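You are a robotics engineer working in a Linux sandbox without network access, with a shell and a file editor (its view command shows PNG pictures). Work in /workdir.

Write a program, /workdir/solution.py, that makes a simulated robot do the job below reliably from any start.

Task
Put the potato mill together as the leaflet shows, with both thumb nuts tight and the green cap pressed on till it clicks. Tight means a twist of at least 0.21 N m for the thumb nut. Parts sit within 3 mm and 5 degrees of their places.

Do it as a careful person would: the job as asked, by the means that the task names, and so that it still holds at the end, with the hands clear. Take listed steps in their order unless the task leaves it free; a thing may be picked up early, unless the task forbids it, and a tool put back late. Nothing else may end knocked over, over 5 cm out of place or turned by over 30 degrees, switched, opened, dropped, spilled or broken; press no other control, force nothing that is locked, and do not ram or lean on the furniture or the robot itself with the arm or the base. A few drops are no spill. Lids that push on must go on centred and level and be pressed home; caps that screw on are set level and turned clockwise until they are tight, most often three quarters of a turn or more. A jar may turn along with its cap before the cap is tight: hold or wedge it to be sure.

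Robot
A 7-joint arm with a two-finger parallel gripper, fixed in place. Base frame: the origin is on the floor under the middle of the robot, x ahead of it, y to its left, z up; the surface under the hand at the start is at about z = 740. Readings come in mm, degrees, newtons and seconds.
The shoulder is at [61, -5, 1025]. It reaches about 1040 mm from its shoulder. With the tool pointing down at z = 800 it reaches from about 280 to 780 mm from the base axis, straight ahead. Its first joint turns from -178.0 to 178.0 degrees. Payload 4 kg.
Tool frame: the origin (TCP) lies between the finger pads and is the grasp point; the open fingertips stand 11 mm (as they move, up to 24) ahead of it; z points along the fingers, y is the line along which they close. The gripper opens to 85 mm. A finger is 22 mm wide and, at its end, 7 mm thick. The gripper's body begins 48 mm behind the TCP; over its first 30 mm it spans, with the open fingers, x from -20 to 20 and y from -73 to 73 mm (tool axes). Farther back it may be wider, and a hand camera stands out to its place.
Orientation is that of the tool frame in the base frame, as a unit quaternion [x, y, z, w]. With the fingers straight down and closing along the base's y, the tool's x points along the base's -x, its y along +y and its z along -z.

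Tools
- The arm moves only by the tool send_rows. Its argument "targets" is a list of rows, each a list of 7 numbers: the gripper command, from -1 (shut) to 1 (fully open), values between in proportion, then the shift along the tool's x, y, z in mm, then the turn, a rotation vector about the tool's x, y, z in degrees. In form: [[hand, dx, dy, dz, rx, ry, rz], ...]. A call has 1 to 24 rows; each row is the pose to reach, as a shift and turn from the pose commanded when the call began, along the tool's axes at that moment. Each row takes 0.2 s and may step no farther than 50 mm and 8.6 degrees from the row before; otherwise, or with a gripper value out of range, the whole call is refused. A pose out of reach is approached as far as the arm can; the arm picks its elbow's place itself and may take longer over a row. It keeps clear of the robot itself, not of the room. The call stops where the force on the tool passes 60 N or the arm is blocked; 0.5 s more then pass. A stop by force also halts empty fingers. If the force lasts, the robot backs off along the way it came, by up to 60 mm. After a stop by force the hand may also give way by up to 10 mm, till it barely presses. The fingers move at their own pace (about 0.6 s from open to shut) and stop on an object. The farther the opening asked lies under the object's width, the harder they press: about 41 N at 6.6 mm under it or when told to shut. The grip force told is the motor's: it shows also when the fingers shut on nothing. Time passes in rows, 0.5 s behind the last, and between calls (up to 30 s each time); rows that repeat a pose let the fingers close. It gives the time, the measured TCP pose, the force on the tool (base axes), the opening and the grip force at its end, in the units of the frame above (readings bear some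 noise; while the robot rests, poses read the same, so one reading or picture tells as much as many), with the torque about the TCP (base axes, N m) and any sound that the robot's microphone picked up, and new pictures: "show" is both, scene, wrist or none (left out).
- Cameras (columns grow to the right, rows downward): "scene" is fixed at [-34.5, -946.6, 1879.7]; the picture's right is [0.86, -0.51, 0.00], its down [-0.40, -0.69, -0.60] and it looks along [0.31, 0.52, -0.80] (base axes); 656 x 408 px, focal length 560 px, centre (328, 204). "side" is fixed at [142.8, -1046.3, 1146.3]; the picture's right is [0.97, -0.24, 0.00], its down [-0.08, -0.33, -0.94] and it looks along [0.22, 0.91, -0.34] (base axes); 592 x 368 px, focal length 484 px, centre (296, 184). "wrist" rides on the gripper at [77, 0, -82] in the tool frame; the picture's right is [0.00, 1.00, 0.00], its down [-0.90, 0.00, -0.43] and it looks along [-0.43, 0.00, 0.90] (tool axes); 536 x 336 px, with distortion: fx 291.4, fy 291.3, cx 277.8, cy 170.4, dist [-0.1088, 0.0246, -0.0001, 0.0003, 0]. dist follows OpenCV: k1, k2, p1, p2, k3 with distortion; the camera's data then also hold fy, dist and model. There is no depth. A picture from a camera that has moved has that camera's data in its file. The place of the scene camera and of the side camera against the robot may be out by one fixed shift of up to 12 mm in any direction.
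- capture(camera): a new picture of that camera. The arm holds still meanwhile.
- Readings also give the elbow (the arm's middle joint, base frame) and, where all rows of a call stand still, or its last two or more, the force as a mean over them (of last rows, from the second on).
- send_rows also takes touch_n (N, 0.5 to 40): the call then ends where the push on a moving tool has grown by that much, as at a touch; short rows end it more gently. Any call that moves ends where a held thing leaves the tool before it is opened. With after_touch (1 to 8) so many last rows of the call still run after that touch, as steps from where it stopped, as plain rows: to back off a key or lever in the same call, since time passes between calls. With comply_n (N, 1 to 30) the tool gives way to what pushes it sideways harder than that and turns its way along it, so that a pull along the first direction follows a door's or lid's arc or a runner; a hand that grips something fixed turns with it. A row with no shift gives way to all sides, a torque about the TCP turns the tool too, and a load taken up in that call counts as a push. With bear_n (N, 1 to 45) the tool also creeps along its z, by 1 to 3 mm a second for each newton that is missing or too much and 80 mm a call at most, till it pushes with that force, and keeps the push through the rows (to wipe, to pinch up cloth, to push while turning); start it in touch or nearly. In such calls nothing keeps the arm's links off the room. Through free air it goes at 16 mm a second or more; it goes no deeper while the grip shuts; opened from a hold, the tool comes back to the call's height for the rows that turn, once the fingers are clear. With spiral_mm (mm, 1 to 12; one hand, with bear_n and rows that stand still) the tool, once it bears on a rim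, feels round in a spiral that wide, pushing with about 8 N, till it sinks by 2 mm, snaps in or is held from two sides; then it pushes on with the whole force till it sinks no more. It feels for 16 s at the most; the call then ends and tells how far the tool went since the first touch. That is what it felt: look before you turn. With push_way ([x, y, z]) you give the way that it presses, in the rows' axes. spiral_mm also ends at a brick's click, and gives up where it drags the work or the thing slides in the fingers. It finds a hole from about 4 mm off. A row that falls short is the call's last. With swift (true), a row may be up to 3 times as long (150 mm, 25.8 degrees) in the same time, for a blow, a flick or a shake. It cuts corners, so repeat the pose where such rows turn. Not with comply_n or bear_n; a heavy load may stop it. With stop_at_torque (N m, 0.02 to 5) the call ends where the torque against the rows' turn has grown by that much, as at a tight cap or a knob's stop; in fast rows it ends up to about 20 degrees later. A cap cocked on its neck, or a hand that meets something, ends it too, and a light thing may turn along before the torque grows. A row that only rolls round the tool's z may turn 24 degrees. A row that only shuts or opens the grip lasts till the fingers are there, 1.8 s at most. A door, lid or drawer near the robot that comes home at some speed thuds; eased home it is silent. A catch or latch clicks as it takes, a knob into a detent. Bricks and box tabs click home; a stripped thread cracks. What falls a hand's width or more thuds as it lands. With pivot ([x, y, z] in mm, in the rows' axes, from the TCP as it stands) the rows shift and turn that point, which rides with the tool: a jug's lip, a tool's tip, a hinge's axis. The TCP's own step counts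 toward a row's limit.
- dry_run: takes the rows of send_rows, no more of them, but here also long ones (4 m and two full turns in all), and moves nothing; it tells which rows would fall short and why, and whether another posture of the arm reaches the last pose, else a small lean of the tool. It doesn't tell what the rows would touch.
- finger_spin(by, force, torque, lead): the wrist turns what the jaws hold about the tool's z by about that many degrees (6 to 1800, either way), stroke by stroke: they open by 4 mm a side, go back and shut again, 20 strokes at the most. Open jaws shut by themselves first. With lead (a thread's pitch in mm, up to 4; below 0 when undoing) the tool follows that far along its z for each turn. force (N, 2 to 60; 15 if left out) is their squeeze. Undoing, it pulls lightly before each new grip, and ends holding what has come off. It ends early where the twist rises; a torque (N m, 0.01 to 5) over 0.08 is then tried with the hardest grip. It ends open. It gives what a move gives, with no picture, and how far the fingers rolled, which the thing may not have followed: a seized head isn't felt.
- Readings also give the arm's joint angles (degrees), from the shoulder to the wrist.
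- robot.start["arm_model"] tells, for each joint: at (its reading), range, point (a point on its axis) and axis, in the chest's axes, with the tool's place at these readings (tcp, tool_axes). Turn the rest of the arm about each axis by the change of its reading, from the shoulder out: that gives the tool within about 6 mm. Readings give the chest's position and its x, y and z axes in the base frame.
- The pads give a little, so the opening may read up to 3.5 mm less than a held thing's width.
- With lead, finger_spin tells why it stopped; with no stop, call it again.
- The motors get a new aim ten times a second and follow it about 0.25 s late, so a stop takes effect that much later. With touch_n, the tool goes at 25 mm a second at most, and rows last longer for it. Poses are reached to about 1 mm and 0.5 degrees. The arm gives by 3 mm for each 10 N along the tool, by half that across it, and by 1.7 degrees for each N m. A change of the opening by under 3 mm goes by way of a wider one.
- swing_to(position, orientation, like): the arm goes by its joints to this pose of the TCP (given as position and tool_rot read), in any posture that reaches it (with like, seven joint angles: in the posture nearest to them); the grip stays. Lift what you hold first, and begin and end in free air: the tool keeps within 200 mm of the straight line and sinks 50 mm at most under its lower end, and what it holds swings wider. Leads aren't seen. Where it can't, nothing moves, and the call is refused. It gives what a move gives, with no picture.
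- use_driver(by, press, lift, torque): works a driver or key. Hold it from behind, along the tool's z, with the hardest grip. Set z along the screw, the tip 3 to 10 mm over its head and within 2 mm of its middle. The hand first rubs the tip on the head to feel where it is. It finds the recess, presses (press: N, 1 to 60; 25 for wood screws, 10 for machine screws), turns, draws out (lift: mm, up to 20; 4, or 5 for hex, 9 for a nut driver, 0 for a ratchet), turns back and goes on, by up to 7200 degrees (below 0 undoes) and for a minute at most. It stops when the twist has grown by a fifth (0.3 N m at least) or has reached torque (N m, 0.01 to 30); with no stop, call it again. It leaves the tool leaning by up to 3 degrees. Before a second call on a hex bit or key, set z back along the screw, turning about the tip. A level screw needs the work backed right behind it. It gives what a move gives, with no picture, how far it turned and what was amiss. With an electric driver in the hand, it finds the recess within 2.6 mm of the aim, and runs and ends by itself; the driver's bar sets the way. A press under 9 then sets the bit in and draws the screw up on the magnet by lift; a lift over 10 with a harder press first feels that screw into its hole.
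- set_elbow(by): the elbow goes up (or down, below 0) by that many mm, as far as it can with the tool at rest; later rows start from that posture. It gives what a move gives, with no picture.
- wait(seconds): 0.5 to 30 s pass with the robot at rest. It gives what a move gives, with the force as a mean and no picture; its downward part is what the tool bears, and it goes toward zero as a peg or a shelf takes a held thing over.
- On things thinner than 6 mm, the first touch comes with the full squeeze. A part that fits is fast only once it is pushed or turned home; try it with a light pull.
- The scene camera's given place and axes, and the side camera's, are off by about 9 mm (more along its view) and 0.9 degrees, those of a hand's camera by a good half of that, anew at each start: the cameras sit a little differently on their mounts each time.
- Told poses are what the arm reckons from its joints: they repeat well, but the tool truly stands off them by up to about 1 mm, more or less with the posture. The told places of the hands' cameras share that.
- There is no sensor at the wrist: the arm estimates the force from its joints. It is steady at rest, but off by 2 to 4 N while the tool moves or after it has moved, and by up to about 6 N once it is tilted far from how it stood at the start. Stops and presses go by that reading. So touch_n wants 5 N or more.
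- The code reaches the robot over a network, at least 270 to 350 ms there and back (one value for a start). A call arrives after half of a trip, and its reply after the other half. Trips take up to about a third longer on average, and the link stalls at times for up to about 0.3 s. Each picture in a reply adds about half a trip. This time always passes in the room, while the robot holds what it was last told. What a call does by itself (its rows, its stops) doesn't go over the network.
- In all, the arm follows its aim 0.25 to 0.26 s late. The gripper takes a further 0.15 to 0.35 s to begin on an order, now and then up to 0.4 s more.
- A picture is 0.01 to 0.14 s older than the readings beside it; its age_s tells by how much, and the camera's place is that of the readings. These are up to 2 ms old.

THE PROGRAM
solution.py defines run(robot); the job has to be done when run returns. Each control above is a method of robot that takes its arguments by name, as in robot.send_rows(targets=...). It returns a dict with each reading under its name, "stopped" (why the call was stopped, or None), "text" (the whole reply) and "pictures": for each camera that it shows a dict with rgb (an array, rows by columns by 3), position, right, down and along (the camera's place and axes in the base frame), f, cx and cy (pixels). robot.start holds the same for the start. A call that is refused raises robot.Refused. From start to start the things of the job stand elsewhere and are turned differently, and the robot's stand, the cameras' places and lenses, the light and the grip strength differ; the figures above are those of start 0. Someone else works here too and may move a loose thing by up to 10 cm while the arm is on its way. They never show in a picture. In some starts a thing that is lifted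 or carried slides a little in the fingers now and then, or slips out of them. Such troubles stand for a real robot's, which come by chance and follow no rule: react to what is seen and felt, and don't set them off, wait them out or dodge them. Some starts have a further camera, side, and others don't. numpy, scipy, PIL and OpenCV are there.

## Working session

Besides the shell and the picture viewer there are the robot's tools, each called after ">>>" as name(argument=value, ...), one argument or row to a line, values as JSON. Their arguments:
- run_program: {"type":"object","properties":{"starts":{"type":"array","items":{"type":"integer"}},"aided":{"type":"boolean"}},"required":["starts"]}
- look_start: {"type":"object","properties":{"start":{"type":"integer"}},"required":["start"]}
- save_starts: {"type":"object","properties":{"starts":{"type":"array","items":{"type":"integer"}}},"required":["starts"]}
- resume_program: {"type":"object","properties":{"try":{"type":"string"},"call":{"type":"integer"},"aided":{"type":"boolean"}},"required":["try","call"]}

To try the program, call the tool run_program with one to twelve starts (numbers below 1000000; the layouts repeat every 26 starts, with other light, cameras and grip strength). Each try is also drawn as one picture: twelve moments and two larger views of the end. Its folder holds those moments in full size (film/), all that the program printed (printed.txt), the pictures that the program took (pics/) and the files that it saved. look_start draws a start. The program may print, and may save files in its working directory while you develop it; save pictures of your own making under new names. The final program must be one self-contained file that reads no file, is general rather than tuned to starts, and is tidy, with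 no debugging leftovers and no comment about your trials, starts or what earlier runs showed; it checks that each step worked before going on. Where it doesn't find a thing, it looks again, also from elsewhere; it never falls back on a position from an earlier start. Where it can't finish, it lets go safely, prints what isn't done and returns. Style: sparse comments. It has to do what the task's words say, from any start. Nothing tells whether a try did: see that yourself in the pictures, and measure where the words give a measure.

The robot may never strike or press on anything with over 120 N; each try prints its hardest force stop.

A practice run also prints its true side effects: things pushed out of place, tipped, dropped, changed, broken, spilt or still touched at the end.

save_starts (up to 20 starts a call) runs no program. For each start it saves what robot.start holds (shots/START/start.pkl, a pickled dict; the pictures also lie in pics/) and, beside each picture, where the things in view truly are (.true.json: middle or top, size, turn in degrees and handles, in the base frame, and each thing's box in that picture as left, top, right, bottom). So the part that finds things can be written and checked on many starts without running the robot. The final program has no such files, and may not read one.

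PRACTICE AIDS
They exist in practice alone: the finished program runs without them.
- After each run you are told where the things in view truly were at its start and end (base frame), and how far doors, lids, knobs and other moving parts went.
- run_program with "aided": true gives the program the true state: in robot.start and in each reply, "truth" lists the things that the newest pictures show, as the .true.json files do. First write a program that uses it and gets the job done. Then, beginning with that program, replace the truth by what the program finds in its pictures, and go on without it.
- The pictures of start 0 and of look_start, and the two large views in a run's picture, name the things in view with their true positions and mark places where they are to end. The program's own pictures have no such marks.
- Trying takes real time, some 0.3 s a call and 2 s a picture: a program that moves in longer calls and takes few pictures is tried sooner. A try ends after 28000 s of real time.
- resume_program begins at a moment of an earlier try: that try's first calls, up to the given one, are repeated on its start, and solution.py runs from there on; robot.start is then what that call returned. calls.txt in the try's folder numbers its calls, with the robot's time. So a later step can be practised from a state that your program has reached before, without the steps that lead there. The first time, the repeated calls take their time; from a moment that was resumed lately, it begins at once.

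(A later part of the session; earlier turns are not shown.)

```bash
cd /workdir && cat src/f_find.py src/g_job.py
```

```text
# ---------------------------------------------------------------- finding things

def share(counts):
    return counts[1] / (counts[0] + 5)


def blurred(image, sigma):
    return cv2.GaussianBlur(np.float32(image), (0, 0), sigma)


def grown(mask, size):
    return cv2.dilate(np.float32(mask), np.ones((size, size)))


def edge_field(view):
    """Each pixel's edge direction as a double-angle vector, of length near 1 on a clear edge."""
    root = np.sqrt(view.rgb + 8)
    gx, gy = cv2.Sobel(root, -1, 1, 0), cv2.Sobel(root, -1, 0, 1)
    power = (gx * gx + gy * gy).sum(2)
    field = np.dstack([(gx * gx - gy * gy).sum(2), 2 * (gx * gy).sum(2)])
    return field / (power + 1.5 + 8 * np.median(power))[..., None]


def scan(shape, poses, fields, axes, span, step):
    """Slides each pose over a grid along two axes; returns (score, pose) where it best meets the edges."""
    ticks = np.arange(-(span // step), span // step + 1) * step
    grid = np.stack(np.meshgrid(ticks, ticks), -1).reshape(-1, 2)
    found = []
    for T in poses:
        score = np.zeros(len(grid))
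        for view, field in fields:
            P, n = view.outline(shape, T, spacing=np.clip(shape.radius / 10, 3, 8))
            P = apply(T, P)
            slopes = np.stack([(view.pixels(P + a) - view.pixels(P - a)).ravel() / 2 for a in axes])
            seen = view.sample(field, view.pixels(P) + (grid @ slopes).reshape(len(grid), -1, 2))
            score += seen[..., 0] @ (n[:, 0] ** 2 - n[:, 1] ** 2) + seen[..., 1] @ (2 * n.prod(1)) - .1 * len(P)
        found.append((score.max(), shifted(T, grid[score.argmax()] @ axes)))
    return sorted(found, key=lambda f: -f[0])


class Search:
    """Looks for things in a set of pictures, within `reach` of a place."""

    def __init__(self, views, place, reach, floors=(0, 11)):
        self.views, self.floors = views, floors
        ticks = np.arange(-reach, reach, 3.)
        self.ground = np.dstack([*np.meshgrid(ticks + place[0], ticks + place[1]), np.full([len(ticks)] * 2, TABLE)])
        self.area = (norm(self.ground - place, axis=2) < reach + 30) & (norm(self.ground[..., :2], axis=2) > 150)
        logs = {v: np.log(blurred(v.rgb, .6) + 4) @ np.float32([[0, 1, 0], [1, -1, 1], [0, 0, -1]]) for v in views}
        lit = {v: np.median(c[c[..., 0] > np.percentile(c[..., 0], 65)], 0) for v, c in logs.items()}
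        white = np.median(list(lit.values()), 0)
        self.colours = {v: np.moveaxis(c - [lit[v][0], *white[1:]], 2, 0) for v, c in logs.items()}
        self.edges = {v: edge_field(v) for v in views}

    def tinted(self, view, kind):
        return TINTS[kind.tint](*self.colours[view])

    def seeds(self, kind, floor, things):
        """Spots where the views agree on a patch of the kind's colour and size, the likeliest first."""
        total, weight = np.zeros((2, *self.area.shape))
        for view in self.views:
            mask = self.tinted(view, kind)
            if kind.tint == "grey":
                mask = mask * grown(norm(self.edges[view], axis=2) > .5, 3)
            uv = view.pixels(self.ground + (floor + min(kind.height / 2, 15)) * Z)
            seen = view.inside(uv) * view.sample(view.clear(), uv)
            total += seen * np.sqrt(view.sample(blurred(mask, 1), uv))
            weight += seen
        agreed = (total / (weight + .5)) ** 2
        for t in things:
            if t.kind is LEAFLET:
                P = apply(inv(t.T), self.ground)
                agreed[(P[..., 1] > -95) & (abs(P[..., 0]) < 215) | (P[..., 1] > 70)] = 0
            elif t.kind.tint == kind.tint or t.kind not in (BASE, STAND, BRIDGE) and not t.placed:
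                ij = ((t.cloud() - self.ground[0, 0]) / 3).round().astype(int)[:, :2]
                ij = ij[((ij >= 0) & (ij < len(agreed))).all(1)]
                taken = np.zeros_like(agreed)
                taken[ij[:, 1], ij[:, 0]] = 1
                agreed[grown(taken, 3) > 0] = 0
        size = np.sqrt(np.ptp(kind.shape.cloud, axis=0)[:2].prod()) / 8
        blobs = (blurred(agreed, size) - blurred(agreed, 2.5 * size)) * self.area
        peaks = (blobs == ndimage.maximum_filter(blobs, int(3 * size))) & (blobs > .012)
        return self.ground[peaks][np.argsort(-blobs[peaks])] + floor * Z

    def best_views(self, P, things):
        others = [(t.shape, t.T) for t in things]
        around = P + 25 * np.array([X, -X, Y, -Y, Z])
        shown = {v: v.shows(around, others).mean() ** 2 / norm(v.T[:3, 3] - P) for v in self.views}
        return sorted((v for v in self.views if shown[v]), key=shown.get)[-4:]

    def judge(self, thing, views, things):
        """Edge points in view, and those of them that lie on an edge of the thing's colour."""
        counts = np.zeros(2)
        for view in views:
            P, n, uv, w = view.match(thing.shape, thing.T, 2, thing.neighbours(things))
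            near = abs(((view.pixels(apply(thing.T, P)) - uv) * n).sum(1)) < 1.1
            counts += len(P), view.sample(grown(self.tinted(view, thing.kind), 7), uv) @ (near & (w > 0))
        return counts

    def candidate(self, kind, seed, things):
        radius = kind.shape.radius
        views, step = self.best_views(seed + 15 * Z, things), np.clip(radius / 20, 2, 6)
        fields = [(v, blurred(self.edges[v] * grown(self.tinted(v, kind), 7)[..., None],
                              .7 * step * v.f[0] / norm(v.T[:3, 3] - seed))) for v in views]
        found = [(-np.inf, 0, Thing(kind, pose()))]
        for tilt in kind.rests if views else ():
            poses = [kind.lying(seed, tilt, yaw) for yaw in kind.yaws(tilt, 100 * step / radius)]
            T = scan(kind.shape, poses, fields, np.array([X, Y]), 12 + .6 * radius, step)[0][1]
            found.append(self.settle(Thing(kind, T), views, things))
        return max(found, key=lambda f: f[0])

    def settle(self, thing, views, things):
        """Fits a thing to the views; returns the evidence for it, the share of its edges found, and the thing."""
        thing.T = fit(thing.shape, thing.T, views, thing.leeway(5), (4, 2.5, 1.5), thing.neighbours(things))
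        counts = self.judge(thing, views, things)
        return (counts[1] - .4 * counts[0]) / max(len(views), 2), share(counts), thing

    def find(self, wanted, things):
        """Adds to `things` those of the wanted kinds that show; returns the kinds that did not."""
        seeds = {kind: [self.seeds(kind, floor, things) for floor in self.floors if floor == 0 or kind.shape.radius < 70]
                 for kind in wanted}
        found = []
        for rank in range(12):
            found += [self.candidate(kind, spots[rank], things) for kind in seeds for spots in seeds[kind]
                      if rank < len(spots)]
            missing, chosen = list(wanted), []
            for _, support, thing in sorted(found, key=lambda f: -f[0]):
                apart = all(norm(thing.middle() - t.middle()) > 16 for t in things + [c[1] for c in chosen])
                if thing.kind in missing and support > (.4 if thing.kind is LEAFLET else .55) and apart:
                    missing.remove(thing.kind)
                    chosen.append((support, thing))
            if not missing and rank >= len(wanted) - 1 and min(c[0] for c in chosen) > .8 - .025 * rank:
                break
        self.found = found
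        things += [c[1] for c in chosen]
        return missing


# ---------------------------------------------------------------- the job

class Step:
    """A part's seat on the base. It goes on over `mate` and may be let go `slide` above the seat."""

    def __init__(self, kind, x, z, mate=BASE, slide=0):
        self.kind, self.seat, self.mate, self.slide = kind, pose([x, 0, z]), mate, slide


STEPS = [Step(BLACK, POST, 18, slide=48), Step(BLACK, -POST, 18, slide=48), Step(BOWL, 0, 18), Step(HOPPER, 0, 78),
         Step(SIEVE, 0, 82), Step(SPINDLE, 0, 85, SIEVE), Step(CREAM, POST, 86), Step(CREAM, -POST, 86),
         Step(COLLAR, 0, 113.3, SPINDLE), Step(BRIDGE, 0, 138), Step(NUT, POST, 150), Step(NUT, -POST, 150),
         Step(CRANK, 0, 154.5, SPINDLE), Step(CAP, 0, 168.5, SPINDLE)]


class Job:
    def __init__(self, robot):
        self.arm, self.things = Arm(robot), []

    def one(self, kind):
        return next(t for t in self.things if t.kind is kind)

    def around(self, thing):
        return [(t.shape, t.T) for t in self.things
                if t is not thing and norm(t.middle() - thing.middle()) < t.shape.radius + thing.shape.radius + 90]

    def refit(self, thing, views, leeway, reaches=(6, 4, 2.5, 1.5, 1.2), frame=np.eye(3), offsets=()):
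        """Fits a thing to the views, also from poses `offsets` away; returns the share of its edges that show."""
        others, found = self.around(thing), []
        for x in [np.zeros(6), *offsets]:
            T = nudged(thing.T, np.kron(np.eye(2), frame) @ x)
            T = fit(thing.shape, T, views, leeway, reaches, others, frame)
            found.append((share(sum(v.support(thing.shape, T, others) for v in views)), T))
            if found[0][0] > .75:
                break
        support, thing.T = max(found, key=lambda f: f[0])
        return support

    def goals(self, step):
        seat = self.one(BASE).T @ step.seat
        if step.mate is not BASE:
            mate = self.one(step.mate).T
            seat[:2, 3] = apply(mate, (seat[2, 3] - mate[2, 3]) * Z)[:2]
            if step.kind is CRANK:
                seat[:3, :3] = rz(bearing(mate[:3, 0]))
        return [seat @ S for S in (HALVES if step.kind is CRANK else step.kind.turns)]

    def entry(self, step):
        """The height at which a part first meets what it goes on."""
        if step.kind in (BOWL, SIEVE):
            return TABLE + step.seat[2, 3] + 8
        mate = self.one(SPINDLE if step.kind is BRIDGE else step.mate)
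        return mate.T[2, 3] + mate.kind.height

    def hover(self, step):
        """How far over its seat a part is held for a look."""
        return max(self.entry(step), TABLE + BASE.height - 30 * (step.mate is SIEVE)) + 22 - TABLE - step.seat[2, 3]

    def plan(self, step):
        plans = [(plan_transfer(t, self.goals(step), self.hover(step), Room(self.things, t), step.slide), t)
                 for t in self.things if t.kind is step.kind and not t.placed]
        plans = [(p, t) for p, t in plans if p]
        if not plans:
            raise Failed("no grip was found for it")
        return min(plans, key=lambda p: p[0][-1])

    def pick(self, thing, grip):
        arm, room = self.arm, Room(self.things)
        arm.set_fingers(grip.open)
        arm.travel(backed(thing.T @ grip.T, APPROACH), room)
        before = thing.T
        upright = abs(thing.T[2, 2]) > .99
        turning = 0 if thing.kind.turns is ROUND and upright else 4
        support = self.refit(thing, [arm.look()], [4, 4, 0, 0, 0, turning])
        log('pick', thing.kind.name, 'lean', grip.lean, 'support', support, 'moved', (thing.T - before)[:3, 3], error(self, thing))
        if support < .4:
            raise Failed("it is not where it was")
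        T = thing.T @ grip.T
        arm.move(backed(T, 28), 16)
        if arm.move(T, 4, touch_n=9):
            arm.move(backed(T, APPROACH), 16)
            raise Failed("the fingers met something")
        log('at grasp', (inv(T) @ arm.T)[:3, 3], turn_of((inv(T) @ arm.T)[:3, :3]))
        arm.set_fingers(0)
        held = inv(arm.T) @ thing.T
        held[1, 3] -= apply(held, grip.at)[1]
        log('width', arm.width, grip.width)
        if not -5 < arm.width - grip.width < 4:
            arm.set_fingers(grip.open)
            arm.move(backed(T, APPROACH), 16)
            raise Failed("the grip missed it")
        arm.loaded = True
        arm.move(shifted(arm.T, 35 * Z), 9)
        return held

    def in_hand(self, thing, held, view):
        """Where the part sits in the fingers now."""
        thing.T = self.arm.T @ held
        turning = 0 if thing.kind.turns is ROUND else 1.5
        offsets = [np.array([x, 0, z, 0, a, 0]) for x, z, a in
                   ((0, 3, 0), (0, 7, 0), (3, 0, 0), (-3, 0, 0), (0, 0, 5), (0, 0, -5))]
        support = self.refit(thing, [view], [2, .7, 2, 1, 3, 1], frame=self.arm.T[:3, :3], offsets=offsets)
        d = inv(self.arm.T) @ thing.T
        log('in hand', support, 'shift', (d - held)[:3, 3], 'turn', turn_of(d[:3, :3] @ held[:3, :3].T), error(self, thing))
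        if support < .35:
            raise Failed("it is not in the fingers")
        return d

    def aim(self, step, thing, held, goal, views):
        """Takes a picture and returns the part's pose in the hand and its goal, both made exact."""
        views.append(self.arm.look())
        held = self.in_hand(thing, held, views[-1])
        mate = self.one(step.mate)
        before = mate.T
        views[-1].blockers.append((thing.shape, thing.T))
        leeway = {BASE: [2, 2, .7, .15, .15, 1], SIEVE: [1, 1, 0, 0, 0, 0], SPINDLE: [1, 1, 0, .7, .7, 4]}[step.mate]
        support = self.refit(mate, views, leeway)
        log('mate', support, (mate.T - before)[:3, 3], turn_of(mate.T[:3, :3] @ before[:3, :3].T), error(self, mate))
        return held, min(self.goals(step), key=lambda G: norm(G - goal))

    def put(self, step, thing, grip, held, goal, release):
        arm, room = self.arm, Room(self.things, thing)
        aside = -22 * unit((goal @ inv(held))[:3, 0] * [1, 1, 0]) * (thing.shape.radius < 40)
        over = shifted(goal @ inv(held), self.hover(step) * Z)
        arm.travel(shifted(over, aside) if posture(shifted(over, aside)) is not None else over, room,
                   Thing(thing.kind, held))
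        views = []
        held, goal = self.aim(step, thing, held, goal, views)
        rise = self.entry(step) - goal[2, 3]
        if rise + 30 < self.hover(step):
            arm.move(shifted(goal @ inv(held), self.hover(step) * Z), 12)
        for attempt in range(3):
            arm.move(shifted(goal @ inv(held), (rise + 12) * Z), 12)
            held, goal = self.aim(step, thing, held, goal, views)
            T = goal @ inv(held)
            arm.move(shifted(T, (rise + 4) * Z), 4)
            log('before entry', (arm.T - shifted(T, (rise + 4) * Z))[:3, 3])
            stopped = arm.move(shifted(T, max(rise - 7, release) * Z), 1.6, touch_n=10)
            if not stopped and rise - 7 > release:
                stopped = arm.move(shifted(T, (release + 6) * Z), 5, touch_n=18) or arm.move(shifted(T, release * Z), 2, touch_n=12)
            left = arm.T[2, 3] - T[2, 3] - release
            log('down', stopped, 'left', left, 'rise', rise, (arm.T - T)[:2, 3])
            if left < 2.5 or step.kind in (NUT, CAP):
                break
            arm.move(shifted(arm.T, (rise + 12 - left - release) * Z), 6)
        else:
            raise Failed("it does not go on")
        if step.kind is CAP:
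            arm.send([arm.T] * 8, bear_n=30)
        if step.kind is NUT:
            self.screw(thing, grip)
        thing.T, thing.placed = goal, True
        arm.set_fingers(grip.open)
        arm.move(backed(arm.T, APPROACH), 12)
        support = self.refit(thing, [arm.look()], [1, 1, 0, 0, 0, 2 * (thing.kind.turns is not ROUND)], (2.5, 1.5, 1.2))
        log('placed', support, (thing.T - goal)[:3, 3], error(self, thing))

    def screw(self, thing, grip):
        arm = self.arm
        arm.look()
        for _ in range(3):
            arm.note(arm.robot.finger_spin(by=1800, force=15, torque=.35, lead=1.25))
            arm.look()

    def assemble(self):
        for step in STEPS:
            if any(t.placed and t.kind is step.kind and norm(t.T[:2, 3] - (self.one(BASE).T @ step.seat)[:2, 3]) < 9 for t in self.things):
                continue
            log('=====', step.kind.name, self.arm.robot.n, dump(self))
            for attempt in range(3):
                (grip, start, goal, release, cost), thing = self.plan(step)
                thing.T = start
                try:
                    held = self.pick(thing, grip)
                    self.put(step, thing, grip, held, goal, release)
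                    break
                except Failed as why:
                    log('TROUBLE', why)
                    if self.arm.loaded:
                        raise
                    relocate(self, thing)
            else:
                raise Failed("gave up")
```

```bash
cd /workdir && for f in hook world run_aided data prep findtest lib run_survey plantest mont show s2; do echo "### $f"; cat dev/$f.py; done; ls runs
```

```text
### hook


# ---- development hooks
import pickle, time, os
_log=open('log.txt','a',buffering=1)
def log(*a):
    print(*[np.round(x,2).tolist() if isinstance(x,(np.ndarray,float)) else x for x in a],file=_log)
class Spy:
    def __init__(s,r):
        s.r=r; s.start=r.start; s.Refused=r.Refused; s.n=0; s.truth=list(r.start.get('truth',[])); s.last=r.start; s.shots=0; s.t0=time.time()
    def __getattr__(s,name):
        def call(**k):
            s.n+=1
            try: o=getattr(s.r,name)(**k)
            except s.Refused as e:
                log(f'  #{s.n} {name} REFUSED',str(e)[:200]); raise
            if 'truth' in o and o.get('pictures'): s.truth=o['truth']
            if name=='capture':
                p=o['pictures'][k['camera']]
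                pickle.dump(dict(pic=p,o={a:b for a,b in s.last.items() if a not in('pictures','truth','text')},truth=o.get('truth')),open(f'p{s.n:04d}.pkl','wb'))
                log(f'  #{s.n} capture',k['camera'])
            elif name!='dry_run':
                s.last=o
                extra=[l for l in o['text'].split('\n') if not l.startswith(('time_s','position','tool_rot','force','wrist_t','gripper_','joint a','elbow','chest','mean f','joints allow','stopped in'))]
                kk={a:b for a,b in k.items() if a not in('targets','show','position','orientation','like')}
                if 'targets' in k: kk['n']=len(k['targets']); kk['to']=np.round(k['targets'][-1],1).tolist()
                log(f'  #{s.n} {name}',kk,'t',round(o['time_s'],1),'p',np.round(o['position'],1).tolist(),'F',np.round(o['force'],0).astype(int).tolist(),'w',o['gripper_width'],'q',np.round(o['joint angles']).astype(int).tolist(),o['stopped'] or '',' | '.join(extra)[:400])
            return o
        return call
### world
KINDS={'mill base':BASE,'catch bowl':BOWL,'mill hopper':HOPPER,'sieve disc':SIEVE,'paddle spindle':SPINDLE,'brass collar':COLLAR,'black sleeve':BLACK,'cream sleeve':CREAM,'bridge bar':BRIDGE,'mill crank':CRANK,'thumb nut':NUT,'end cap':CAP,'leaflet':LEAFLET,'parts stand':STAND}
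def from_truth(t):
    k=KINDS[t['name']]; c=np.array(t['centre'],float)
    if t['tilt']<20: return Thing(k,pose([c[0],c[1],t['foot_top_z'][0]],rz(t['yaw'])))
    R=rz(t["yaw"])@rx(t["tilt"])
    return Thing(k,pose(c-R@[0,0,k.height/2],R))
def things_of(ts):
    out=[]
    for t in ts:
        if t['name'] in KINDS:
            n=from_truth(t)
            if not any(o.kind is n.kind and norm(o.middle()-n.middle())<12 for o in out): out.append(n)
    return out
### run_aided
def error(job,thing):
    c=[t for t in job.arm.robot.truth if KINDS.get(t['name']) is thing.kind]
    if not c: return 'unseen'
    m=apply(thing.T,thing.kind.height/2*Z); t=min(c,key=lambda t:norm(m-t['centre']))
    return f"TRUE-est {np.round(t['centre']-m,1).tolist()} c {t['centre']} yaw {t['yaw']}/{bearing(thing.T[:3,0]):.1f} tilt {t['tilt']}/{angle(thing.T[:3,2],Z):.1f} foot {t['foot_top_z']}"
def survey(job):
    arm=job.arm; robot=arm.robot
    sc=robot.start['pictures']['scene']; aim=sc['position']+sc['along']*(TABLE-sc['position'][2])/sc['along'][2]
    arm.set_fingers(0)
    arm.swing(arm.viewpoint(aim,aim+470*Z)); views=[arm.look()]; seen=list(robot.truth)+robot.start['truth']
    C=np.array([t['centre'] for t in seen if t['name']=='mill base'][0]); C[2]=TABLE
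    out=bearing(C-SHOULDER)
    for a,r,tw in ((45,320,0),(90,320,-90),(135,320,-90),(180,150,-100),(225,320,0),(270,320,90),(315,320,90),(0,100,100)):
        d=rz(out+a)@X*r
        T=arm.viewpoint(C+d,C+.6*d+430*Z,tw)
        if T is None: log('no view',a); continue
        arm.swing(T); views.append(arm.look()); seen+=robot.truth
    job.things=W=things_of(seen)
    flat=[t for t in W if t.kind is not LEAFLET and t.T[2,2]>.9]; P0=[t.T.copy() for t in flat]
    arm.mount=calibrate(views,[job.one(BASE)],np.eye(4),(12,8,5,3,2))
    arm.mount=m=calibrate(views,flat,arm.mount,(3,2,1.5,1.2))
    e=np.array([t.T[:2,3]-p[:2,3] for t,p in zip(flat,P0)])
    log('mount',m[:3,3],turn_of(m[:3,:3]),e.mean(0),e.std(0)); np.save('mount.npy',m)
    for t in W:
        if t.T[2,2]<.9: log('lying',job.refit(t,views,[4,4,2,5,5,5]))
def dump(job):
    a=job.arm
    pickle.dump(dict(things=[(t.kind.name,t.T,t.placed) for t in job.things],mount=a.mount,bias=a.bias,hand=a.hand,t=a.reply['time_s'],p=a.reply['position']),open(f'state{a.robot.n:04d}.pkl','wb'))
def restore(job):
    import glob
    a=job.arm; S=[(pickle.load(open(f,'rb')),f) for f in glob.glob('/workdir/runs/*/state*.pkl')]
    s,f=min(S,key=lambda s:abs(s[0]['t']-a.reply['time_s'])+norm(np.array(s[0]['p'])-a.reply['position']))
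    log('restored',f); K={k.name:k for k in KINDS.values()}
    for n,T,pl in s['things']:
        job.things.append(Thing(K[n],T)); job.things[-1].placed=pl
    a.mount,a.bias,a.hand=s['mount'],s['bias'],s['hand']; a.note(a.reply); np.save('mount.npy',a.mount)
def run(robot):
    robot=Spy(robot); job=Job(robot)
    try:
        if robot.start['time_s']>1: restore(job)
        else: survey(job)
        job.assemble()
    except Failed as e: log('FAILED',e); print('failed',e)
    log('real',time.time()-robot.t0,'cpu',time.process_time())

def relocate(job,thing):
    arm=job.arm; arm.set_fingers(30); room=Room(job.things,thing)
    arm.move(room.aloft(arm.T,30,None,TABLE+250))
    arm.robot.capture(camera='scene'); seen=list(arm.robot.truth); arm.look(); seen+=arm.robot.truth
    c=[t for t in things_of(seen) if t.kind is thing.kind and all(norm(t.middle()-o.middle())>12 for o in job.things if o is not thing and o.kind is t.kind)]
    if not c: raise Failed('lost')
    thing.T=c[0].T; log('relocated',thing.middle(),thing.T[:3,2])
### data
from lib import *
exec(open('/workdir/dev/world.py').read())
def load(f,mount=None):
    d=pickle.load(open(f,'rb')); v=View(d['pic'],mount if 'dist' in d['pic'] else None); v.raw=np.asarray(d['pic']['rgb'],np.float32); o=d['o']
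    v.tool=pose(o['position'],Rotation.from_quat(o['tool_rot']).as_matrix()); v.truth=d['truth']; v.width=o['gripper_width']; v.wrist='dist' in d['pic']
    if v.wrist: v.blockers=[(fingers(o['gripper_width']),v.tool)]
    return v
def survey_of(run,n=9):
    V=[load(f) for f in sorted(glob.glob(f'/workdir/runs/{run}/p*.pkl'))[:n+1]]
    W=things_of([t for v in V for t in v.truth or []])
    return [v for v in V if v.wrist][:n],W
### prep
# calibrated survey data cached for offline perception tests
from data import *
def survey_data(run):
    V,W=survey_of(run); import os
    f=f'/workdir/runs/{run}/cal.pkl'
    if not os.path.exists(f):
        base=[t for t in W if t.kind is BASE]
        m=calibrate(V,base,np.eye(4),(12,8,5,3,2))
        m=calibrate(V,[t for t in W if t.kind is not LEAFLET and t.T[2,2]>.9],m,(3,2,1.5,1.2))
        pickle.dump((m,[t.T for t in W]),open(f,'wb'))
    m,Ts=pickle.load(open(f,'rb'))
    for v in V: v.T=v.told@m
    for t,T in zip(W,Ts): t.T=T
    return V,W,m
### findtest
from prep import *
import time
def report(found,W,S):
    for t in found:
        c=[w for w in W if w.kind is t.kind]
        f=[f for f in S.found if f[2] is t][0]
        rival=max([g[:2] for g in S.found if g[2].kind is t.kind and all(norm(g[2].middle()-w.middle())>20 for w in c)],default=(0,0))
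        if not c: print('   ',t.kind.name,'no truth',t.middle().round(),np.round(f[:2],2)); continue
        w=min(c,key=lambda w:norm(w.middle()-t.middle())); e=norm(w.middle()-t.middle())
        a=min(norm(turn_of(t.T[:3,:3].T@(w.T@F@s)[:3,:3])) for F in t.kind.flips for s in t.kind.turns)
        if t.kind.turns is ROUND: a=min(angle(t.T[:3,2],(w.T@F)[:3,2]) for F in t.kind.flips)
        bad=e>2.5 or a>4 or f[1]<.7 or rival[1]>.55
        if bad or VERB: print('   ','BAD' if e>5 or a>8 else '',t.kind.name,'err',round(e,1),round(a,1),'ev',np.round(f[:2],2),'rival',np.round(rival,2))
VERB=len(sys.argv)<=2
for run in sys.argv[1:]:
    V,W,m=survey_data(run); base=[t for t in W if t.kind is BASE][0]
    t0=time.time(); S=Search(V,base.T[:3,3],620); things=[]; print(run)
    for wave in ([BASE],[LEAFLET],[STAND],[BRIDGE],[SIEVE],[HOPPER],[BOWL],[CAP],[NUT,NUT,COLLAR],[CREAM,CREAM],[BLACK,BLACK],[CRANK],[SPINDLE]):
        n=len(things); t1=time.time(); miss=S.find(wave,things)
        report(things[n:],W,S)
        if miss or time.time()-t1>8: print('    missing',[k.name for k in miss],round(time.time()-t1,1))
    print('  t',round(time.time()-t0),flush=True)
### lib
import glob,pickle,sys,json
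sys.path.insert(0,'/workdir/dev')
from mont import mont
SRC=''.join(open(f).read() for f in sorted(glob.glob('/workdir/src/*.py')))
exec(compile(SRC,'src','exec'))
def overlay(v,items,P=None,h=None,out=440,others=(),dots=True):
    rgb=getattr(v,'raw',v.rgb)
    if P is None: s=out/v.size[0]; M=np.array([[s,0,.5*s-.5],[0,s,.5*s-.5]]); sz=(out,int(v.size[1]*s))
    else:
        u=v.pixels(np.array(P,float)); s=out/(2*h); M=np.array([[s,0,out/2-u[0]*s],[0,s,out/2-u[1]*s]]); sz=(out,out)
    g=200/np.percentile(rgb,90)
    im=cv2.warpAffine(np.clip(rgb[:,:,::-1]*g,0,255).astype(np.uint8),M,sz,flags=cv2.INTER_CUBIC)
    for sh,T in items:
        Q,n=v.outline(sh,T,others)
        for q in v.pixels(apply(T,Q))@M[:,:2].T+M[:,2]:
            cv2.circle(im,(int(q[0]*8),int(q[1]*8)),6,(0,255,0),-1,cv2.LINE_AA,3)
    return im
### run_survey
def run(robot):
    robot=Spy(robot); arm=Arm(robot)
    sc=robot.start['pictures']['scene']; aim=sc['position']+sc['along']*(TABLE-sc['position'][2])/sc['along'][2]
    arm.set_fingers(0)
    arm.swing(arm.viewpoint(aim,aim+470*Z)); arm.look(); seen=list(robot.truth)
    C=np.array([t['centre'] for t in robot.truth+robot.start['truth'] if t['name']=='mill base'][0]); C[2]=TABLE
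    out=bearing(C-SHOULDER)
    for a in range(45,405,45):
        d=rz(out+a)@X*320
        T=arm.viewpoint(C+d*(.6 if a in (180,360) else 1),C+.6*d*(.6 if a in (180,360) else 1)+430*Z)
        if T is None: log('no view',a); continue
        arm.swing(T); arm.look()
    robot.capture(camera='scene')
    log('real',time.time()-robot.t0,'cpu',time.process_time())
### plantest
import sys,time; sys.path.insert(0,'dev')
from lib import *
from s2 import truth
exec(open('dev/world.py').read())
STEPS=[(BLACK,1,14,170,48),(BLACK,-1,14,170,48),(BOWL,0,14,170,0),(HOPPER,0,74,110,0),(SIEVE,0,77,100,0),(SPINDLE,0,79,100,0),(CREAM,1,82,100,0),(CREAM,-1,82,100,0),(COLLAR,0,105,90,0),(BRIDGE,0,134,60,0),(NUT,1,146,50,0),(NUT,-1,146,50,0),(CRANK,0,148,50,0),(CAP,0,162,35,0)]
for s in map(int,sys.argv[1:]):
    W=things_of(truth(s)+truth(s+26)); base=[t for t in W if t.kind is BASE][0]
    if not any(t.kind is LEAFLET for t in W):
        ahead=s in (0,2,4,7,11,12); d=X if ahead else Y
        m=max((t.cloud()@d).max() for t in W if abs((t.middle()-base.middle())@np.cross(Z,d))<240)
        p=base.T[:3,3]+(m+12+96-base.T[:3,3]@d)*d; W.append(Thing(LEAFLET,pose(p,rz(-90*ahead))))
    out=[];t0=time.time()
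    for k,side,z,rise,slide in STEPS:
        c=[t for t in W if t.kind is k and not t.placed]
        if not c: out.append(k.name[:4]+'?'); continue
        t=c[0]; seat=base.T@pose([side*POST,0,z]); goals=[seat@S for S in (HALVES if k is CRANK else k.turns)]
        p=plan_transfer(t,goals,rise,Room(W,t),slide)
        out.append(f'{k.name[:4]}:'+(f'{p[0].lean:.0f}/{p[4]:.0f}'+(f'^{p[3]}' if p[3] else '') if p else 'NONE'))
        t.T=seat; t.placed=True
    print(s,*out,round(time.time()-t0),flush=True)
### mont
import sys,cv2,numpy as np
def mont(files,out,cols=3,scale=1.0,labels=None):
    ims=[]
    for i,f in enumerate(files):
        im=cv2.imread(f) if isinstance(f,str) else f.copy()
        if scale!=1: im=cv2.resize(im,None,fx=scale,fy=scale,interpolation=cv2.INTER_CUBIC if scale>1 else cv2.INTER_AREA)
        l=labels[i] if labels else (f[-34:] if isinstance(f,str) else str(i))
        cv2.putText(im,l,(3,14),0,0.45,(0,255,255),1)
        ims.append(im)
    h=max(i.shape[0] for i in ims); w=max(i.shape[1] for i in ims)
    rows=(len(ims)+cols-1)//cols
    M=np.zeros((rows*h,cols*w,3),np.uint8)
    for i,im in enumerate(ims): M[i//cols*h:i//cols*h+im.shape[0],i%cols*w:i%cols*w+im.shape[1]]=im
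    cv2.imwrite(out,M)
if __name__=='__main__':
    mont(sys.argv[4:],sys.argv[1],int(sys.argv[2]),float(sys.argv[3]))
### show
import sys; sys.path.insert(0,'/workdir/dev')
from mont import mont
import pickle,cv2,numpy as np
run=sys.argv[1]; ims=[]
for n in sys.argv[4:]:
    a=np.asarray(pickle.load(open(f'/workdir/runs/{run}/p{int(n):04d}.pkl','rb'))['pic']['rgb'])
    ims.append(np.clip(a[:,:,::-1]*(220/np.percentile(a,95)),0,255).astype(np.uint8))
mont(ims,'/workdir/view/a.png',int(sys.argv[2]),float(sys.argv[3]),sys.argv[4:])
### s2
import pickle,json,glob,numpy as np
def truth(s):
    T={}
    for f in glob.glob(f'shots/{s}/pics/*.true.json'):
        for t in json.load(open(f))['things']:
            T[(t['name'],tuple(t['centre']))]=t
    return list(T.values())
if __name__=='__main__':
  for s in range(26):
    T=truth(s)+truth(s+26)
    U={(t['name'],tuple(t['centre'])):t for t in T}
    odd=[(t['name'],t['tilt'],t['foot_top_z']) for t in U.values() if t['tilt'] or t['foot_top_z'][0]!=740]
    b=[t for t in T if t['name']=='mill base'][0]
    r={}
    for t in U.values():
        if t['name'] not in('leaflet','parts stand'): r[t['name']+str(t['centre'][0])]=np.hypot(t['centre'][0]-60,t['centre'][1])
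    print(s,len(U),b['centre'][:2],b['yaw'],'r',int(min(r.values())),min(r,key=r.get),int(max(r.values())),max(r,key=r.get),odd, {t['name'] for t in T}-{x['name'] for x in truth(0)}-{'parts stand'})
002_start1
004_start0
005_start0
006_start1
006_start10
006_start11
006_start2
007_start10
008_start0
008_start1
008_start10
008_start11
008_start2
008_start3
008_start4
008_start5
008_start6
008_start7
008_start8
008_start9
009_start0
009_start1
009_start6
010_start0
010_start1
010_start6
011_start0
011_start1
011_start6
```

View /workdir/start0/pics/000_scene.png

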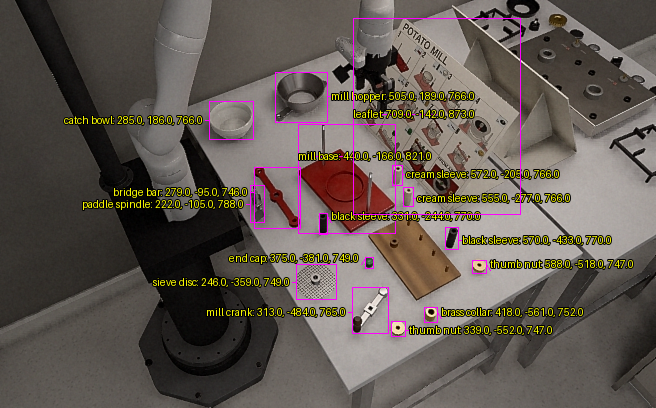

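```bash
cd /workdir && ls runs/011_start1 | head -80 | tr '\n' ' '; grep -v '^  #' runs/011_start1/log.txt | cut -c1-200 | head -120
```

```text
calls.txt film film.png log.txt mount.npy p0003.pkl p0005.pkl p0007.pkl p0009.pkl p0011.pkl p0013.pkl p0015.pkl p0017.pkl p0019.pkl p0023.pkl p0031.pkl p0033.pkl p0040.pkl p0045.pkl p0053.pkl p0055.pkl p0062.pkl p0067.pkl p0075.pkl p0078.pkl p0085.pkl p0090.pkl p0098.pkl p0100.pkl p0107.pkl p0112.pkl p0120.pkl p0123.pkl p0130.pkl p0135.pkl p0143.pkl p0146.pkl p0153.pkl p0158.pkl p0166.pkl p0168.pkl p0175.pkl p0180.pkl p0188.pkl p0190.pkl p0197.pkl p0202.pkl p0210.pkl p0212.pkl p0219.pkl p0224.pkl p0232.pkl p0234.pkl p0241.pkl p0246.pkl p0254.pkl p0256.pkl p0261.pkl p0263.pkl p0265.pkl p0267.pkl p0270.pkl p0275.pkl p0283.pkl p0285.pkl p0290.pkl p0292.pkl p0294.pkl p0296.pkl p0299.pkl p0304.pkl p0312.pkl p0314.pkl p0321.pkl p0325.pkl p0333.pkl p0335.pkl p0343.pkl pics printed.txt mount [3.39, -0.61, -4.27] [0.25, 0.04, -0.22] [0.3, -2.67] [0.53, 0.64]
===== black sleeve 19 None
pick black sleeve lean 0.0 support 0.89 moved [-0.35, 0.52, 0.0] TRUE-est [0.5, 2.5, 0.0] c [395.0, 310.0, 770.0] yaw -165.0/-135.0 tilt 0/0.0 foot [740.0, 800.0]
at grasp [0.12, 0.22, 0.71] [0.04, -0.11, 0.21]
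width 19.1 20
in hand 0.68 shift [-0.08, 0.46, -0.27] turn [0.01, -0.12, 0.0] TRUE-est [-0.7, 3.2, 0.3] c [142.0, 424.0, 954.0] yaw -125.0/-95.6 tilt 0/0.4 foot [924.0, 984.0]
mate 0.96 [-0.27, -0.22, -0.15] [0.03, 0.11, -0.02] TRUE-est [-0.7, 3.0, 0.2] c [55.0, 479.0, 821.0] yaw -21.0/-20.9 tilt 0/0.1 foot [740.0, 902.0]
in hand 0.71 shift [-0.0, 0.06, 0.1] turn [-0.15, 0.06, 0.0] TRUE-est [-0.4, 2.6, 0.0] c [143.0, 445.0, 944.0] yaw -125.0/-95.7 tilt 0/0.3 foot [914.0, 974.0]
mate 0.96 [-0.16, 0.19, -0.28] [-0.02, 0.06, -0.0] TRUE-est [-0.6, 2.8, 0.4] c [55.0, 479.0, 821.0] yaw -21.0/-20.9 tilt 0/0.2 foot [740.0, 902.0]
before entry [-0.02, -0.26, 0.41]
down None left 0.39 rise 144.18 [-0.12, -0.06]
placed 0.85 [-0.07, -0.52, 0.0] TRUE-est [-1.3, 2.8, 0.7] c [142.0, 445.0, 788.0] yaw -108.0/-95.9 tilt 0/0.2 foot [758.0, 818.0]
===== black sleeve 40 None
pick black sleeve lean 0.0 support 0.9 moved [0.05, 0.14, 0.0] TRUE-est [-0.7, 2.4, 0.0] c [228.0, 319.0, 770.0] yaw -84.0/-129.2 tilt 0/0.0 foot [740.0, 800.0]
at grasp [0.01, -0.36, -0.04] [0.31, -0.11, -0.14]
width 19.9 20
in hand 0.7 shift [-0.87, 0.31, 0.95] turn [0.19, 0.04, -0.0] TRUE-est [-1.4, 3.6, 0.7] c [-29.0, 491.0, 954.0] yaw -36.0/-80.8 tilt 0/0.4 foot [924.0, 984.0]
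mate 0.93 [0.32, -0.31, 0.56] [0.0, -0.07, 0.03] TRUE-est [-0.8, 3.1, -0.1] c [55.0, 479.0, 821.0] yaw -21.0/-20.9 tilt 0/0.1 foot [740.0, 902.0]
in hand 0.76 shift [-0.07, -0.06, 0.07] turn [0.03, 0.02, -0.0] TRUE-est [-1.9, 3.5, 0.9] c [-34.0, 512.0, 945.0] yaw -36.0/-80.8 tilt 0/0.4 foot [915.0, 975.0]
mate 0.93 [0.08, -0.11, 0.12] [-0.01, -0.02, 0.01] TRUE-est [-0.9, 3.2, -0.2] c [55.0, 479.0, 821.0] yaw -21.0/-20.9 tilt 0/0.1 foot [740.0, 902.0]
before entry [0.37, -0.04, -0.1]
down None left 0.25 rise 143.85 [0.07, -0.34]
placed 0.81 [0.28, 0.69, 0.0] TRUE-est [-0.3, 2.0, -0.4] c [-32.0, 512.0, 788.0] yaw -16.0/-80.9 tilt 0/0.1 foot [758.0, 818.0]
===== bowl 62 None
pick bowl lean 0.0 support 0.64 moved [0.72, 0.02, 0.0] TRUE-est [-0.9, 1.3, 0.0] c [-178.0, 339.0, 766.0] yaw -93.0/-63.0 tilt 0/0.0 foot [740.0, 792.0]
at grasp [0.88, 0.24, 0.33] [-0.2, -0.07, -0.31]
width 5.2 3
in hand 0.68 shift [-0.87, 1.25, 0.37] turn [0.12, -0.82, 0.01] TRUE-est [-1.4, 2.7, 0.1] c [55.0, 479.0, 949.0] yaw -66.0/-35.6 tilt 0/0.7 foot [923.0, 976.0]
mate 0.9 [0.18, 0.38, -0.17] [-0.04, -0.06, -0.12] TRUE-est [-1.0, 2.8, -0.1] c [55.0, 479.0, 821.0] yaw -21.0/-21.0 tilt 0/0.0 foot [740.0, 902.0]
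in hand 0.63 shift [0.36, 0.78, -0.64] turn [-0.28, 0.1, -0.0] TRUE-est [-0.7, 2.3, 0.1] c [55.0, 480.0, 805.0] yaw -67.0/-36.0 tilt 1/0.4 foot [777.0, 832.0]
mate 0.88 [-0.09, -0.04, -0.56] [0.02, -0.07, 0.05] TRUE-est [-0.8, 2.8, 0.5] c [55.0, 479.0, 821.0] yaw -21.0/-20.9 tilt 0/0.1 foot [740.0, 902.0]
before entry [-0.34, -0.82, -0.65]
down None left 0.98 rise 7.93 [-0.04, 0.28]
placed 0.67 [-0.25, 0.42, 0.0] TRUE-est [-0.6, 1.4, 0.5] c [55.0, 478.0, 784.0] yaw -67.0/-35.9 tilt 0/0.1 foot [758.0, 810.0]
===== hopper 85 None
pick hopper lean 0.0 support 0.8 moved [-0.24, 0.26, 0.0] TRUE-est [-0.6, 1.8, 0.0] c [-252.0, 534.0, 766.0] yaw -24.0/-23.9 tilt 0/0.0 foot [740.0, 792.0]
at grasp [0.12, 0.19, 0.29] [0.21, -0.25, -0.1]
width 4.8 3
in hand 0.82 shift [-1.43, 1.33, -0.98] turn [-0.08, -0.42, -1.02] TRUE-est [-1.4, 2.3, 0.5] c [56.0, 477.0, 950.0] yaw -19.0/-19.5 tilt 0/0.4 foot [923.0, 976.0]
mate 0.95 [-0.17, -0.07, -0.01] [-0.06, 0.12, 0.03] TRUE-est [-0.8, 2.8, 0.5] c [55.0, 479.0, 821.0] yaw -21.0/-20.9 tilt 0/0.1 foot [740.0, 902.0]
in hand 0.84 shift [-0.06, 0.23, -0.25] turn [-0.13, -0.08, -0.06] TRUE-est [-1.9, 1.8, -0.4] c [54.0, 479.0, 940.0] yaw -21.0/-20.8 tilt 0/0.1 foot [914.0, 967.0]
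mate 0.96 [-0.06, -0.02, -0.05] [-0.08, 0.09, -0.02] TRUE-est [-0.8, 2.7, 0.5] c [55.0, 479.0, 821.0] yaw -21.0/-20.9 tilt 0/0.2 foot [740.0, 902.0]
before entry [0.25, 0.36, -0.28]
down None left 1.12 rise 84.0 [0.35, 0.36]
placed 0.84 [-0.5, -0.72, 0.0] TRUE-est [-0.4, 2.4, 0.5] c [55.0, 478.0, 844.0] yaw -21.0/-21.0 tilt 0/0.2 foot [818.0, 870.0]
===== sieve disc 107 None
pick sieve disc lean 0.0 support 0.78 moved [-0.35, 0.14, 0.0] TRUE-est [-0.7, 2.8, -0.5] c [307.0, 342.0, 749.0] yaw -4.0/-124.8 tilt 0/0.0 foot [740.0, 759.0]
at grasp [0.2, -0.47, -0.62] [0.26, 0.0, -0.22]
width 21.2 22
in hand 0.76 shift [0.01, 0.54, 0.05] turn [0.11, 0.22, -0.0] TRUE-est [-0.6, 2.0, 0.4] c [56.0, 478.0, 934.0] yaw 10.0/-111.3 tilt 0/0.2 foot [924.0, 944.0]
mate 0.9 [-0.09, -0.02, 0.44] [0.03, -0.03, 0.08] TRUE-est [-0.7, 2.8, 0.1] c [55.0, 479.0, 821.0] yaw -21.0/-20.8 tilt 0/0.2 foot [740.0, 902.0]
in hand 0.76 shift [0.11, 0.02, -0.27] turn [-0.05, -0.2, -0.0] TRUE-est [-1.2, 2.8, -0.2] c [55.0, 479.0, 852.0] yaw 10.0/-110.8 tilt 0/0.4 foot [842.0, 862.0]
mate 0.93 [0.07, -0.05, 0.29] [-0.01, -0.01, -0.02] TRUE-est [-0.7, 2.8, -0.2] c [55.0, 479.0, 821.0] yaw -21.0/-20.9 tilt 0/0.2 foot [740.0, 902.0]
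before entry [0.04, 0.21, 0.92]
down None left 0.73 rise 8.11 [0.04, 0.11]
placed 0.73 [-0.07, 0.16, 0.0] TRUE-est [-0.7, 2.6, -0.7] c [55.0, 479.0, 831.0] yaw 10.0/-110.9 tilt 0/0.2 foot [822.0, 841.0]
===== spindle 130 None
pick spindle lean 0.0 support 0.88 moved [-0.12, -0.26, 0.0] TRUE-est [0.1, 2.9, -0.5] c [147.0, 306.0, 799.0] yaw -82.0/97.4 tilt 0/0.0 foot [752.0, 847.0]
at grasp [0.47, 0.65, 0.43] [-0.24, 0.27, -0.25]
width 12.0 12
in hand 0.84 shift [-0.71, 0.49, 0.83] turn [0.04, 0.09, -0.59] TRUE-est [-1.6, 2.8, 0.6] c [56.0, 478.0, 941.0] yaw -20.0/159.6 tilt 0/0.2 foot [894.0, 989.0]
mate 0.74 [0.26, 0.07, 0.0] [0.0, 0.0, 0.0] TRUE-est [-1.0, 2.6, -0.7] c [55.0, 479.0, 831.0] yaw 10.0/-110.9 tilt 0/0.2 foot [822.0, 841.0]
in hand 0.84 shift [0.12, 0.05, -0.29] turn [-0.09, -0.02, 0.15] TRUE-est [-1.5, 2.4, 0.5] c [54.0, 479.0, 901.0] yaw -21.0/158.9 tilt 0/0.3 foot [853.0, 948.0]
mate 0.71 [-0.01, -0.27, 0.0] [0.0, 0.0, 0.0] TRUE-est [-0.9, 2.8, -0.7] c [55.0, 479.0, 831.0] yaw 10.0/-110.9 tilt 0/0.2 foot [822.0, 841.0]
before entry [-0.25, 0.2, -0.11]
down None left -0.11 rise 16.0 [0.45, 0.1]
placed 0.83 [-0.02, 0.34, 0.0] TRUE-est [-1.0, 2.4, 0.3] c [55.0, 479.0, 873.0] yaw -21.0/158.9 tilt 0/0.2 foot [825.0, 920.0]
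===== cream sleeve 153 None
pick cream sleeve lean 0.0 support 0.89 moved [0.61, -0.13, 0.0] TRUE-est [-1.3, 2.7, 0.0] c [481.0, 531.0, 776.0] yaw 54.0/-126.0 tilt 0/0.0 foot [750.0, 802.0]
at grasp [0.49, 0.3, -0.43] [-0.05, 0.1, -0.0]
width 19.9 20
in hand 0.92 shift [0.08, 0.28, -0.62] turn [0.22, -0.1, 0.0] TRUE-est [-0.8, 2.6, 0.2] c [160.0, 433.0, 951.0] yaw 145.0/-35.5 tilt 1/0.6 foot [925.0, 977.0]
mate 0.83 [0.38, 0.52, -0.03] [0.01, -0.02, -0.08] TRUE-est [-1.1, 2.3, -0.1] c [55.0, 479.0, 821.0] yaw -21.0/-20.9 tilt 0/0.1 foot [740.0, 902.0]
in hand 0.92 shift [0.06, 0.06, -0.06] turn [-0.06, -0.01, -0.0] TRUE-est [-1.7, 1.8, 0.4] c [143.0, 445.0, 940.0] yaw 144.0/-36.0 tilt 0/0.3 foot [914.0, 966.0]
mate 0.88 [0.13, 0.05, -0.07] [-0.01, 0.0, -0.04] TRUE-est [-1.2, 2.3, -0.1] c [55.0, 479.0, 821.0] yaw -21.0/-21.0 tilt 0/0.2 foot [740.0, 902.0]
before entry [0.59, -0.49, 0.1]
down None left 0.56 rise 76.06 [0.09, 0.31]
placed 0.91 [-0.58, 0.7, 0.0] TRUE-est [-1.5, 2.1, -0.0] c [142.0, 446.0, 852.0] yaw 144.0/-36.0 tilt 0/0.2 foot [826.0, 878.0]
===== cream sleeve 175 None
pick cream sleeve lean 0.0 support 0.89 moved [-0.06, 0.46, 0.0] TRUE-est [-0.2, 2.8, 0.0] c [439.0, 372.0, 766.0] yaw -124.0/-139.0 tilt 0/0.0 foot [740.0, 792.0]
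at grasp [-0.25, 0.32, -0.02] [-0.3, 0.13, -0.11]
width 19.1 20
in hand 0.9 shift [0.14, 0.78, -1.02] turn [-0.37, -0.26, -0.0] TRUE-est [-1.1, 2.1, -0.2] c [-14.0, 500.0, 951.0] yaw -20.0/-36.0 tilt 0/0.4 foot [925.0, 977.0]
mate 0.92 [0.49, -0.67, -0.16] [0.01, -0.01, 0.1] TRUE-est [-1.7, 2.9, 0.1] c [55.0, 479.0, 821.0] yaw -21.0/-20.9 tilt 0/0.1 foot [740.0, 902.0]
in hand 0.9 shift [0.5, -0.23, -0.38] turn [0.24, 0.17, 0.0] TRUE-est [-0.9, 1.6, -1.1] c [-33.0, 511.0, 939.0] yaw -20.0/-36.1 tilt 0/0.5 foot [913.0, 965.0]
mate 0.93 [0.1, 0.03, 0.01] [0.03, 0.0, 0.02] TRUE-est [-1.8, 2.9, 0.1] c [55.0, 479.0, 821.0] yaw -21.0/-20.9 tilt 0/0.1 foot [740.0, 902.0]
before entry [0.06, -0.04, -0.54]
down None left 1.02 rise 75.96 [-0.44, 0.26]
placed 0.87 [-1.34, 0.47, 0.0] TRUE-est [-1.7, 2.0, 0.0] c [-34.0, 512.0, 852.0] yaw -16.0/-35.9 tilt 0/0.1 foot [826.0, 878.0]
===== brass collar 197 None
pick brass collar lean -12.0 support 0.9 moved [0.01, 0.51, 0.0] TRUE-est [-0.8, 1.7, 0.0] c [236.0, 534.0, 752.0] yaw 71.0/-109.0 tilt 0/0.0 foot [740.0, 764.0]
at grasp [0.05, -0.46, -0.43] [0.07, 0.06, 0.06]
width 22.1 22.4
in hand 0.85 shift [0.73, 0.49, -1.71] turn [0.23, -0.92, -0.05] TRUE-est [-0.8, 1.3, -0.9] c [54.0, 457.0, 955.0] yaw 84.0/-95.9 tilt 0/1.1 foot [943.0, 967.0]
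mate 0.82 [-0.33, -0.02, 0.0] [0.11, 0.31, -0.02] TRUE-est [-0.9, 2.5, 0.3] c [55.0, 479.0, 873.0] yaw -21.0/158.9 tilt 0/0.4 foot [825.0, 920.0]
in hand 0.85 shift [0.51, 0.06, -0.46] turn [-0.07, 0.24, 0.01] TRUE-est [-1.6, 0.5, -1.5] c [54.0, 478.0, 943.0] yaw 84.0/-95.9 tilt 1/0.2 foot [931.0, 955.0]
mate 0.8 [0.05, -0.03, 0.0] [-0.06, -0.08, 0.06] TRUE-est [-0.9, 2.5, 0.3] c [55.0, 479.0, 873.0] yaw -21.0/158.9 tilt 0/0.3 foot [825.0, 920.0]
before entry [0.66, 0.24, -0.35]
down None left 1.11 rise 66.96 [0.16, 0.34]
placed 0.84 [-0.33, -0.99, 0.0] TRUE-est [-0.5, 2.5, -0.2] c [55.0, 478.0, 865.0] yaw 84.0/-95.9 tilt 0/0.1 foot [853.0, 877.0]
===== bridge 219 None
pick bridge lean -12.0 support 0.93 moved [-0.48, 0.05, 0.0] TRUE-est [0.2, 2.3, 0.0] c [89.0, 308.0, 746.0] yaw 1.0/-179.3 tilt 0/0.0 foot [740.0, 752.0]
at grasp [0.42, 0.01, 0.26] [0.2, -0.4, 0.02]
width 18.1 17
in hand 0.84 shift [0.01, 0.45, 0.19] turn [-0.17, -0.24, -0.08] TRUE-est [-1.1, 2.0, 0.1] c [56.0, 479.0, 948.0] yaw 160.0/-20.5 tilt 0/0.5 foot [941.0, 955.0]
mate 0.0 [0.0, 0.0, 0.0] [0.0, 0.0, 0.0] TRUE-est [-1.8, 2.9, 0.1] c [55.0, 479.0, 821.0] yaw -21.0/-20.9 tilt 0/0.1 foot [740.0, 902.0]
in hand 0.85 shift [0.07, -0.0, -0.14] turn [-0.02, 0.06, -0.01] TRUE-est [-1.1, 1.1, 0.3] c [56.0, 477.0, 939.0] yaw 159.0/-20.9 tilt 0/0.1 foot [932.0, 945.0]
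mate 0.0 [0.0, 0.0, 0.0] [0.0, 0.0, 0.0] TRUE-est [-1.8, 2.9, 0.1] c [55.0, 479.0, 821.0] yaw -21.0/-20.9 tilt 0/0.1 foot [740.0, 902.0]
before entry [-0.33, 0.34, -0.24]
down None left 0.72 rise 42.26 [-0.53, 0.44]
placed 0.8 [-0.07, -0.16, 0.0] TRUE-est [-1.8, 2.0, 0.1] c [55.0, 478.0, 884.0] yaw 159.0/-21.0 tilt 0/0.1 foot [878.0, 890.0]
===== thumb nut 241 None
pick thumb nut lean 0.0 support 0.85 moved [-0.1, 1.3, 0.0] TRUE-est [0.0, 1.8, -0.5] c [496.0, 421.0, 747.0] yaw -5.0/145.0 tilt 0/0.0 foot [740.0, 755.0]
at grasp [0.13, -0.58, -0.08] [0.03, 0.11, 0.06]
width 30.0 29
in hand 0.88 shift [-1.6, 0.37, 0.63] turn [0.22, -1.29, 0.0] TRUE-est [-2.1, 2.5, 1.2] c [162.0, 431.0, 932.0] yaw 174.0/-35.6 tilt 1/1.4 foot [924.0, 940.0]
mate 0.85 [-0.59, 0.78, -0.1] [0.02, 0.02, -0.08] TRUE-est [-1.3, 2.2, 0.2] c [55.0, 479.0, 821.0] yaw -21.0/-20.9 tilt 0/0.1 foot [740.0, 902.0]
in hand 0.87 shift [-0.04, 0.0, 0.05] turn [0.04, -0.13, 0.0] TRUE-est [-1.9, 2.2, 1.5] c [142.0, 445.0, 923.0] yaw 174.0/-35.9 tilt 1/0.1 foot [915.0, 930.0]
mate 0.95 [0.03, 0.01, -0.0] [0.0, -0.02, -0.04] TRUE-est [-1.3, 2.2, 0.2] c [55.0, 479.0, 821.0] yaw -21.0/-21.0 tilt 0/0.1 foot [740.0, 902.0]
before entry [0.77, 0.17, -0.21]
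```

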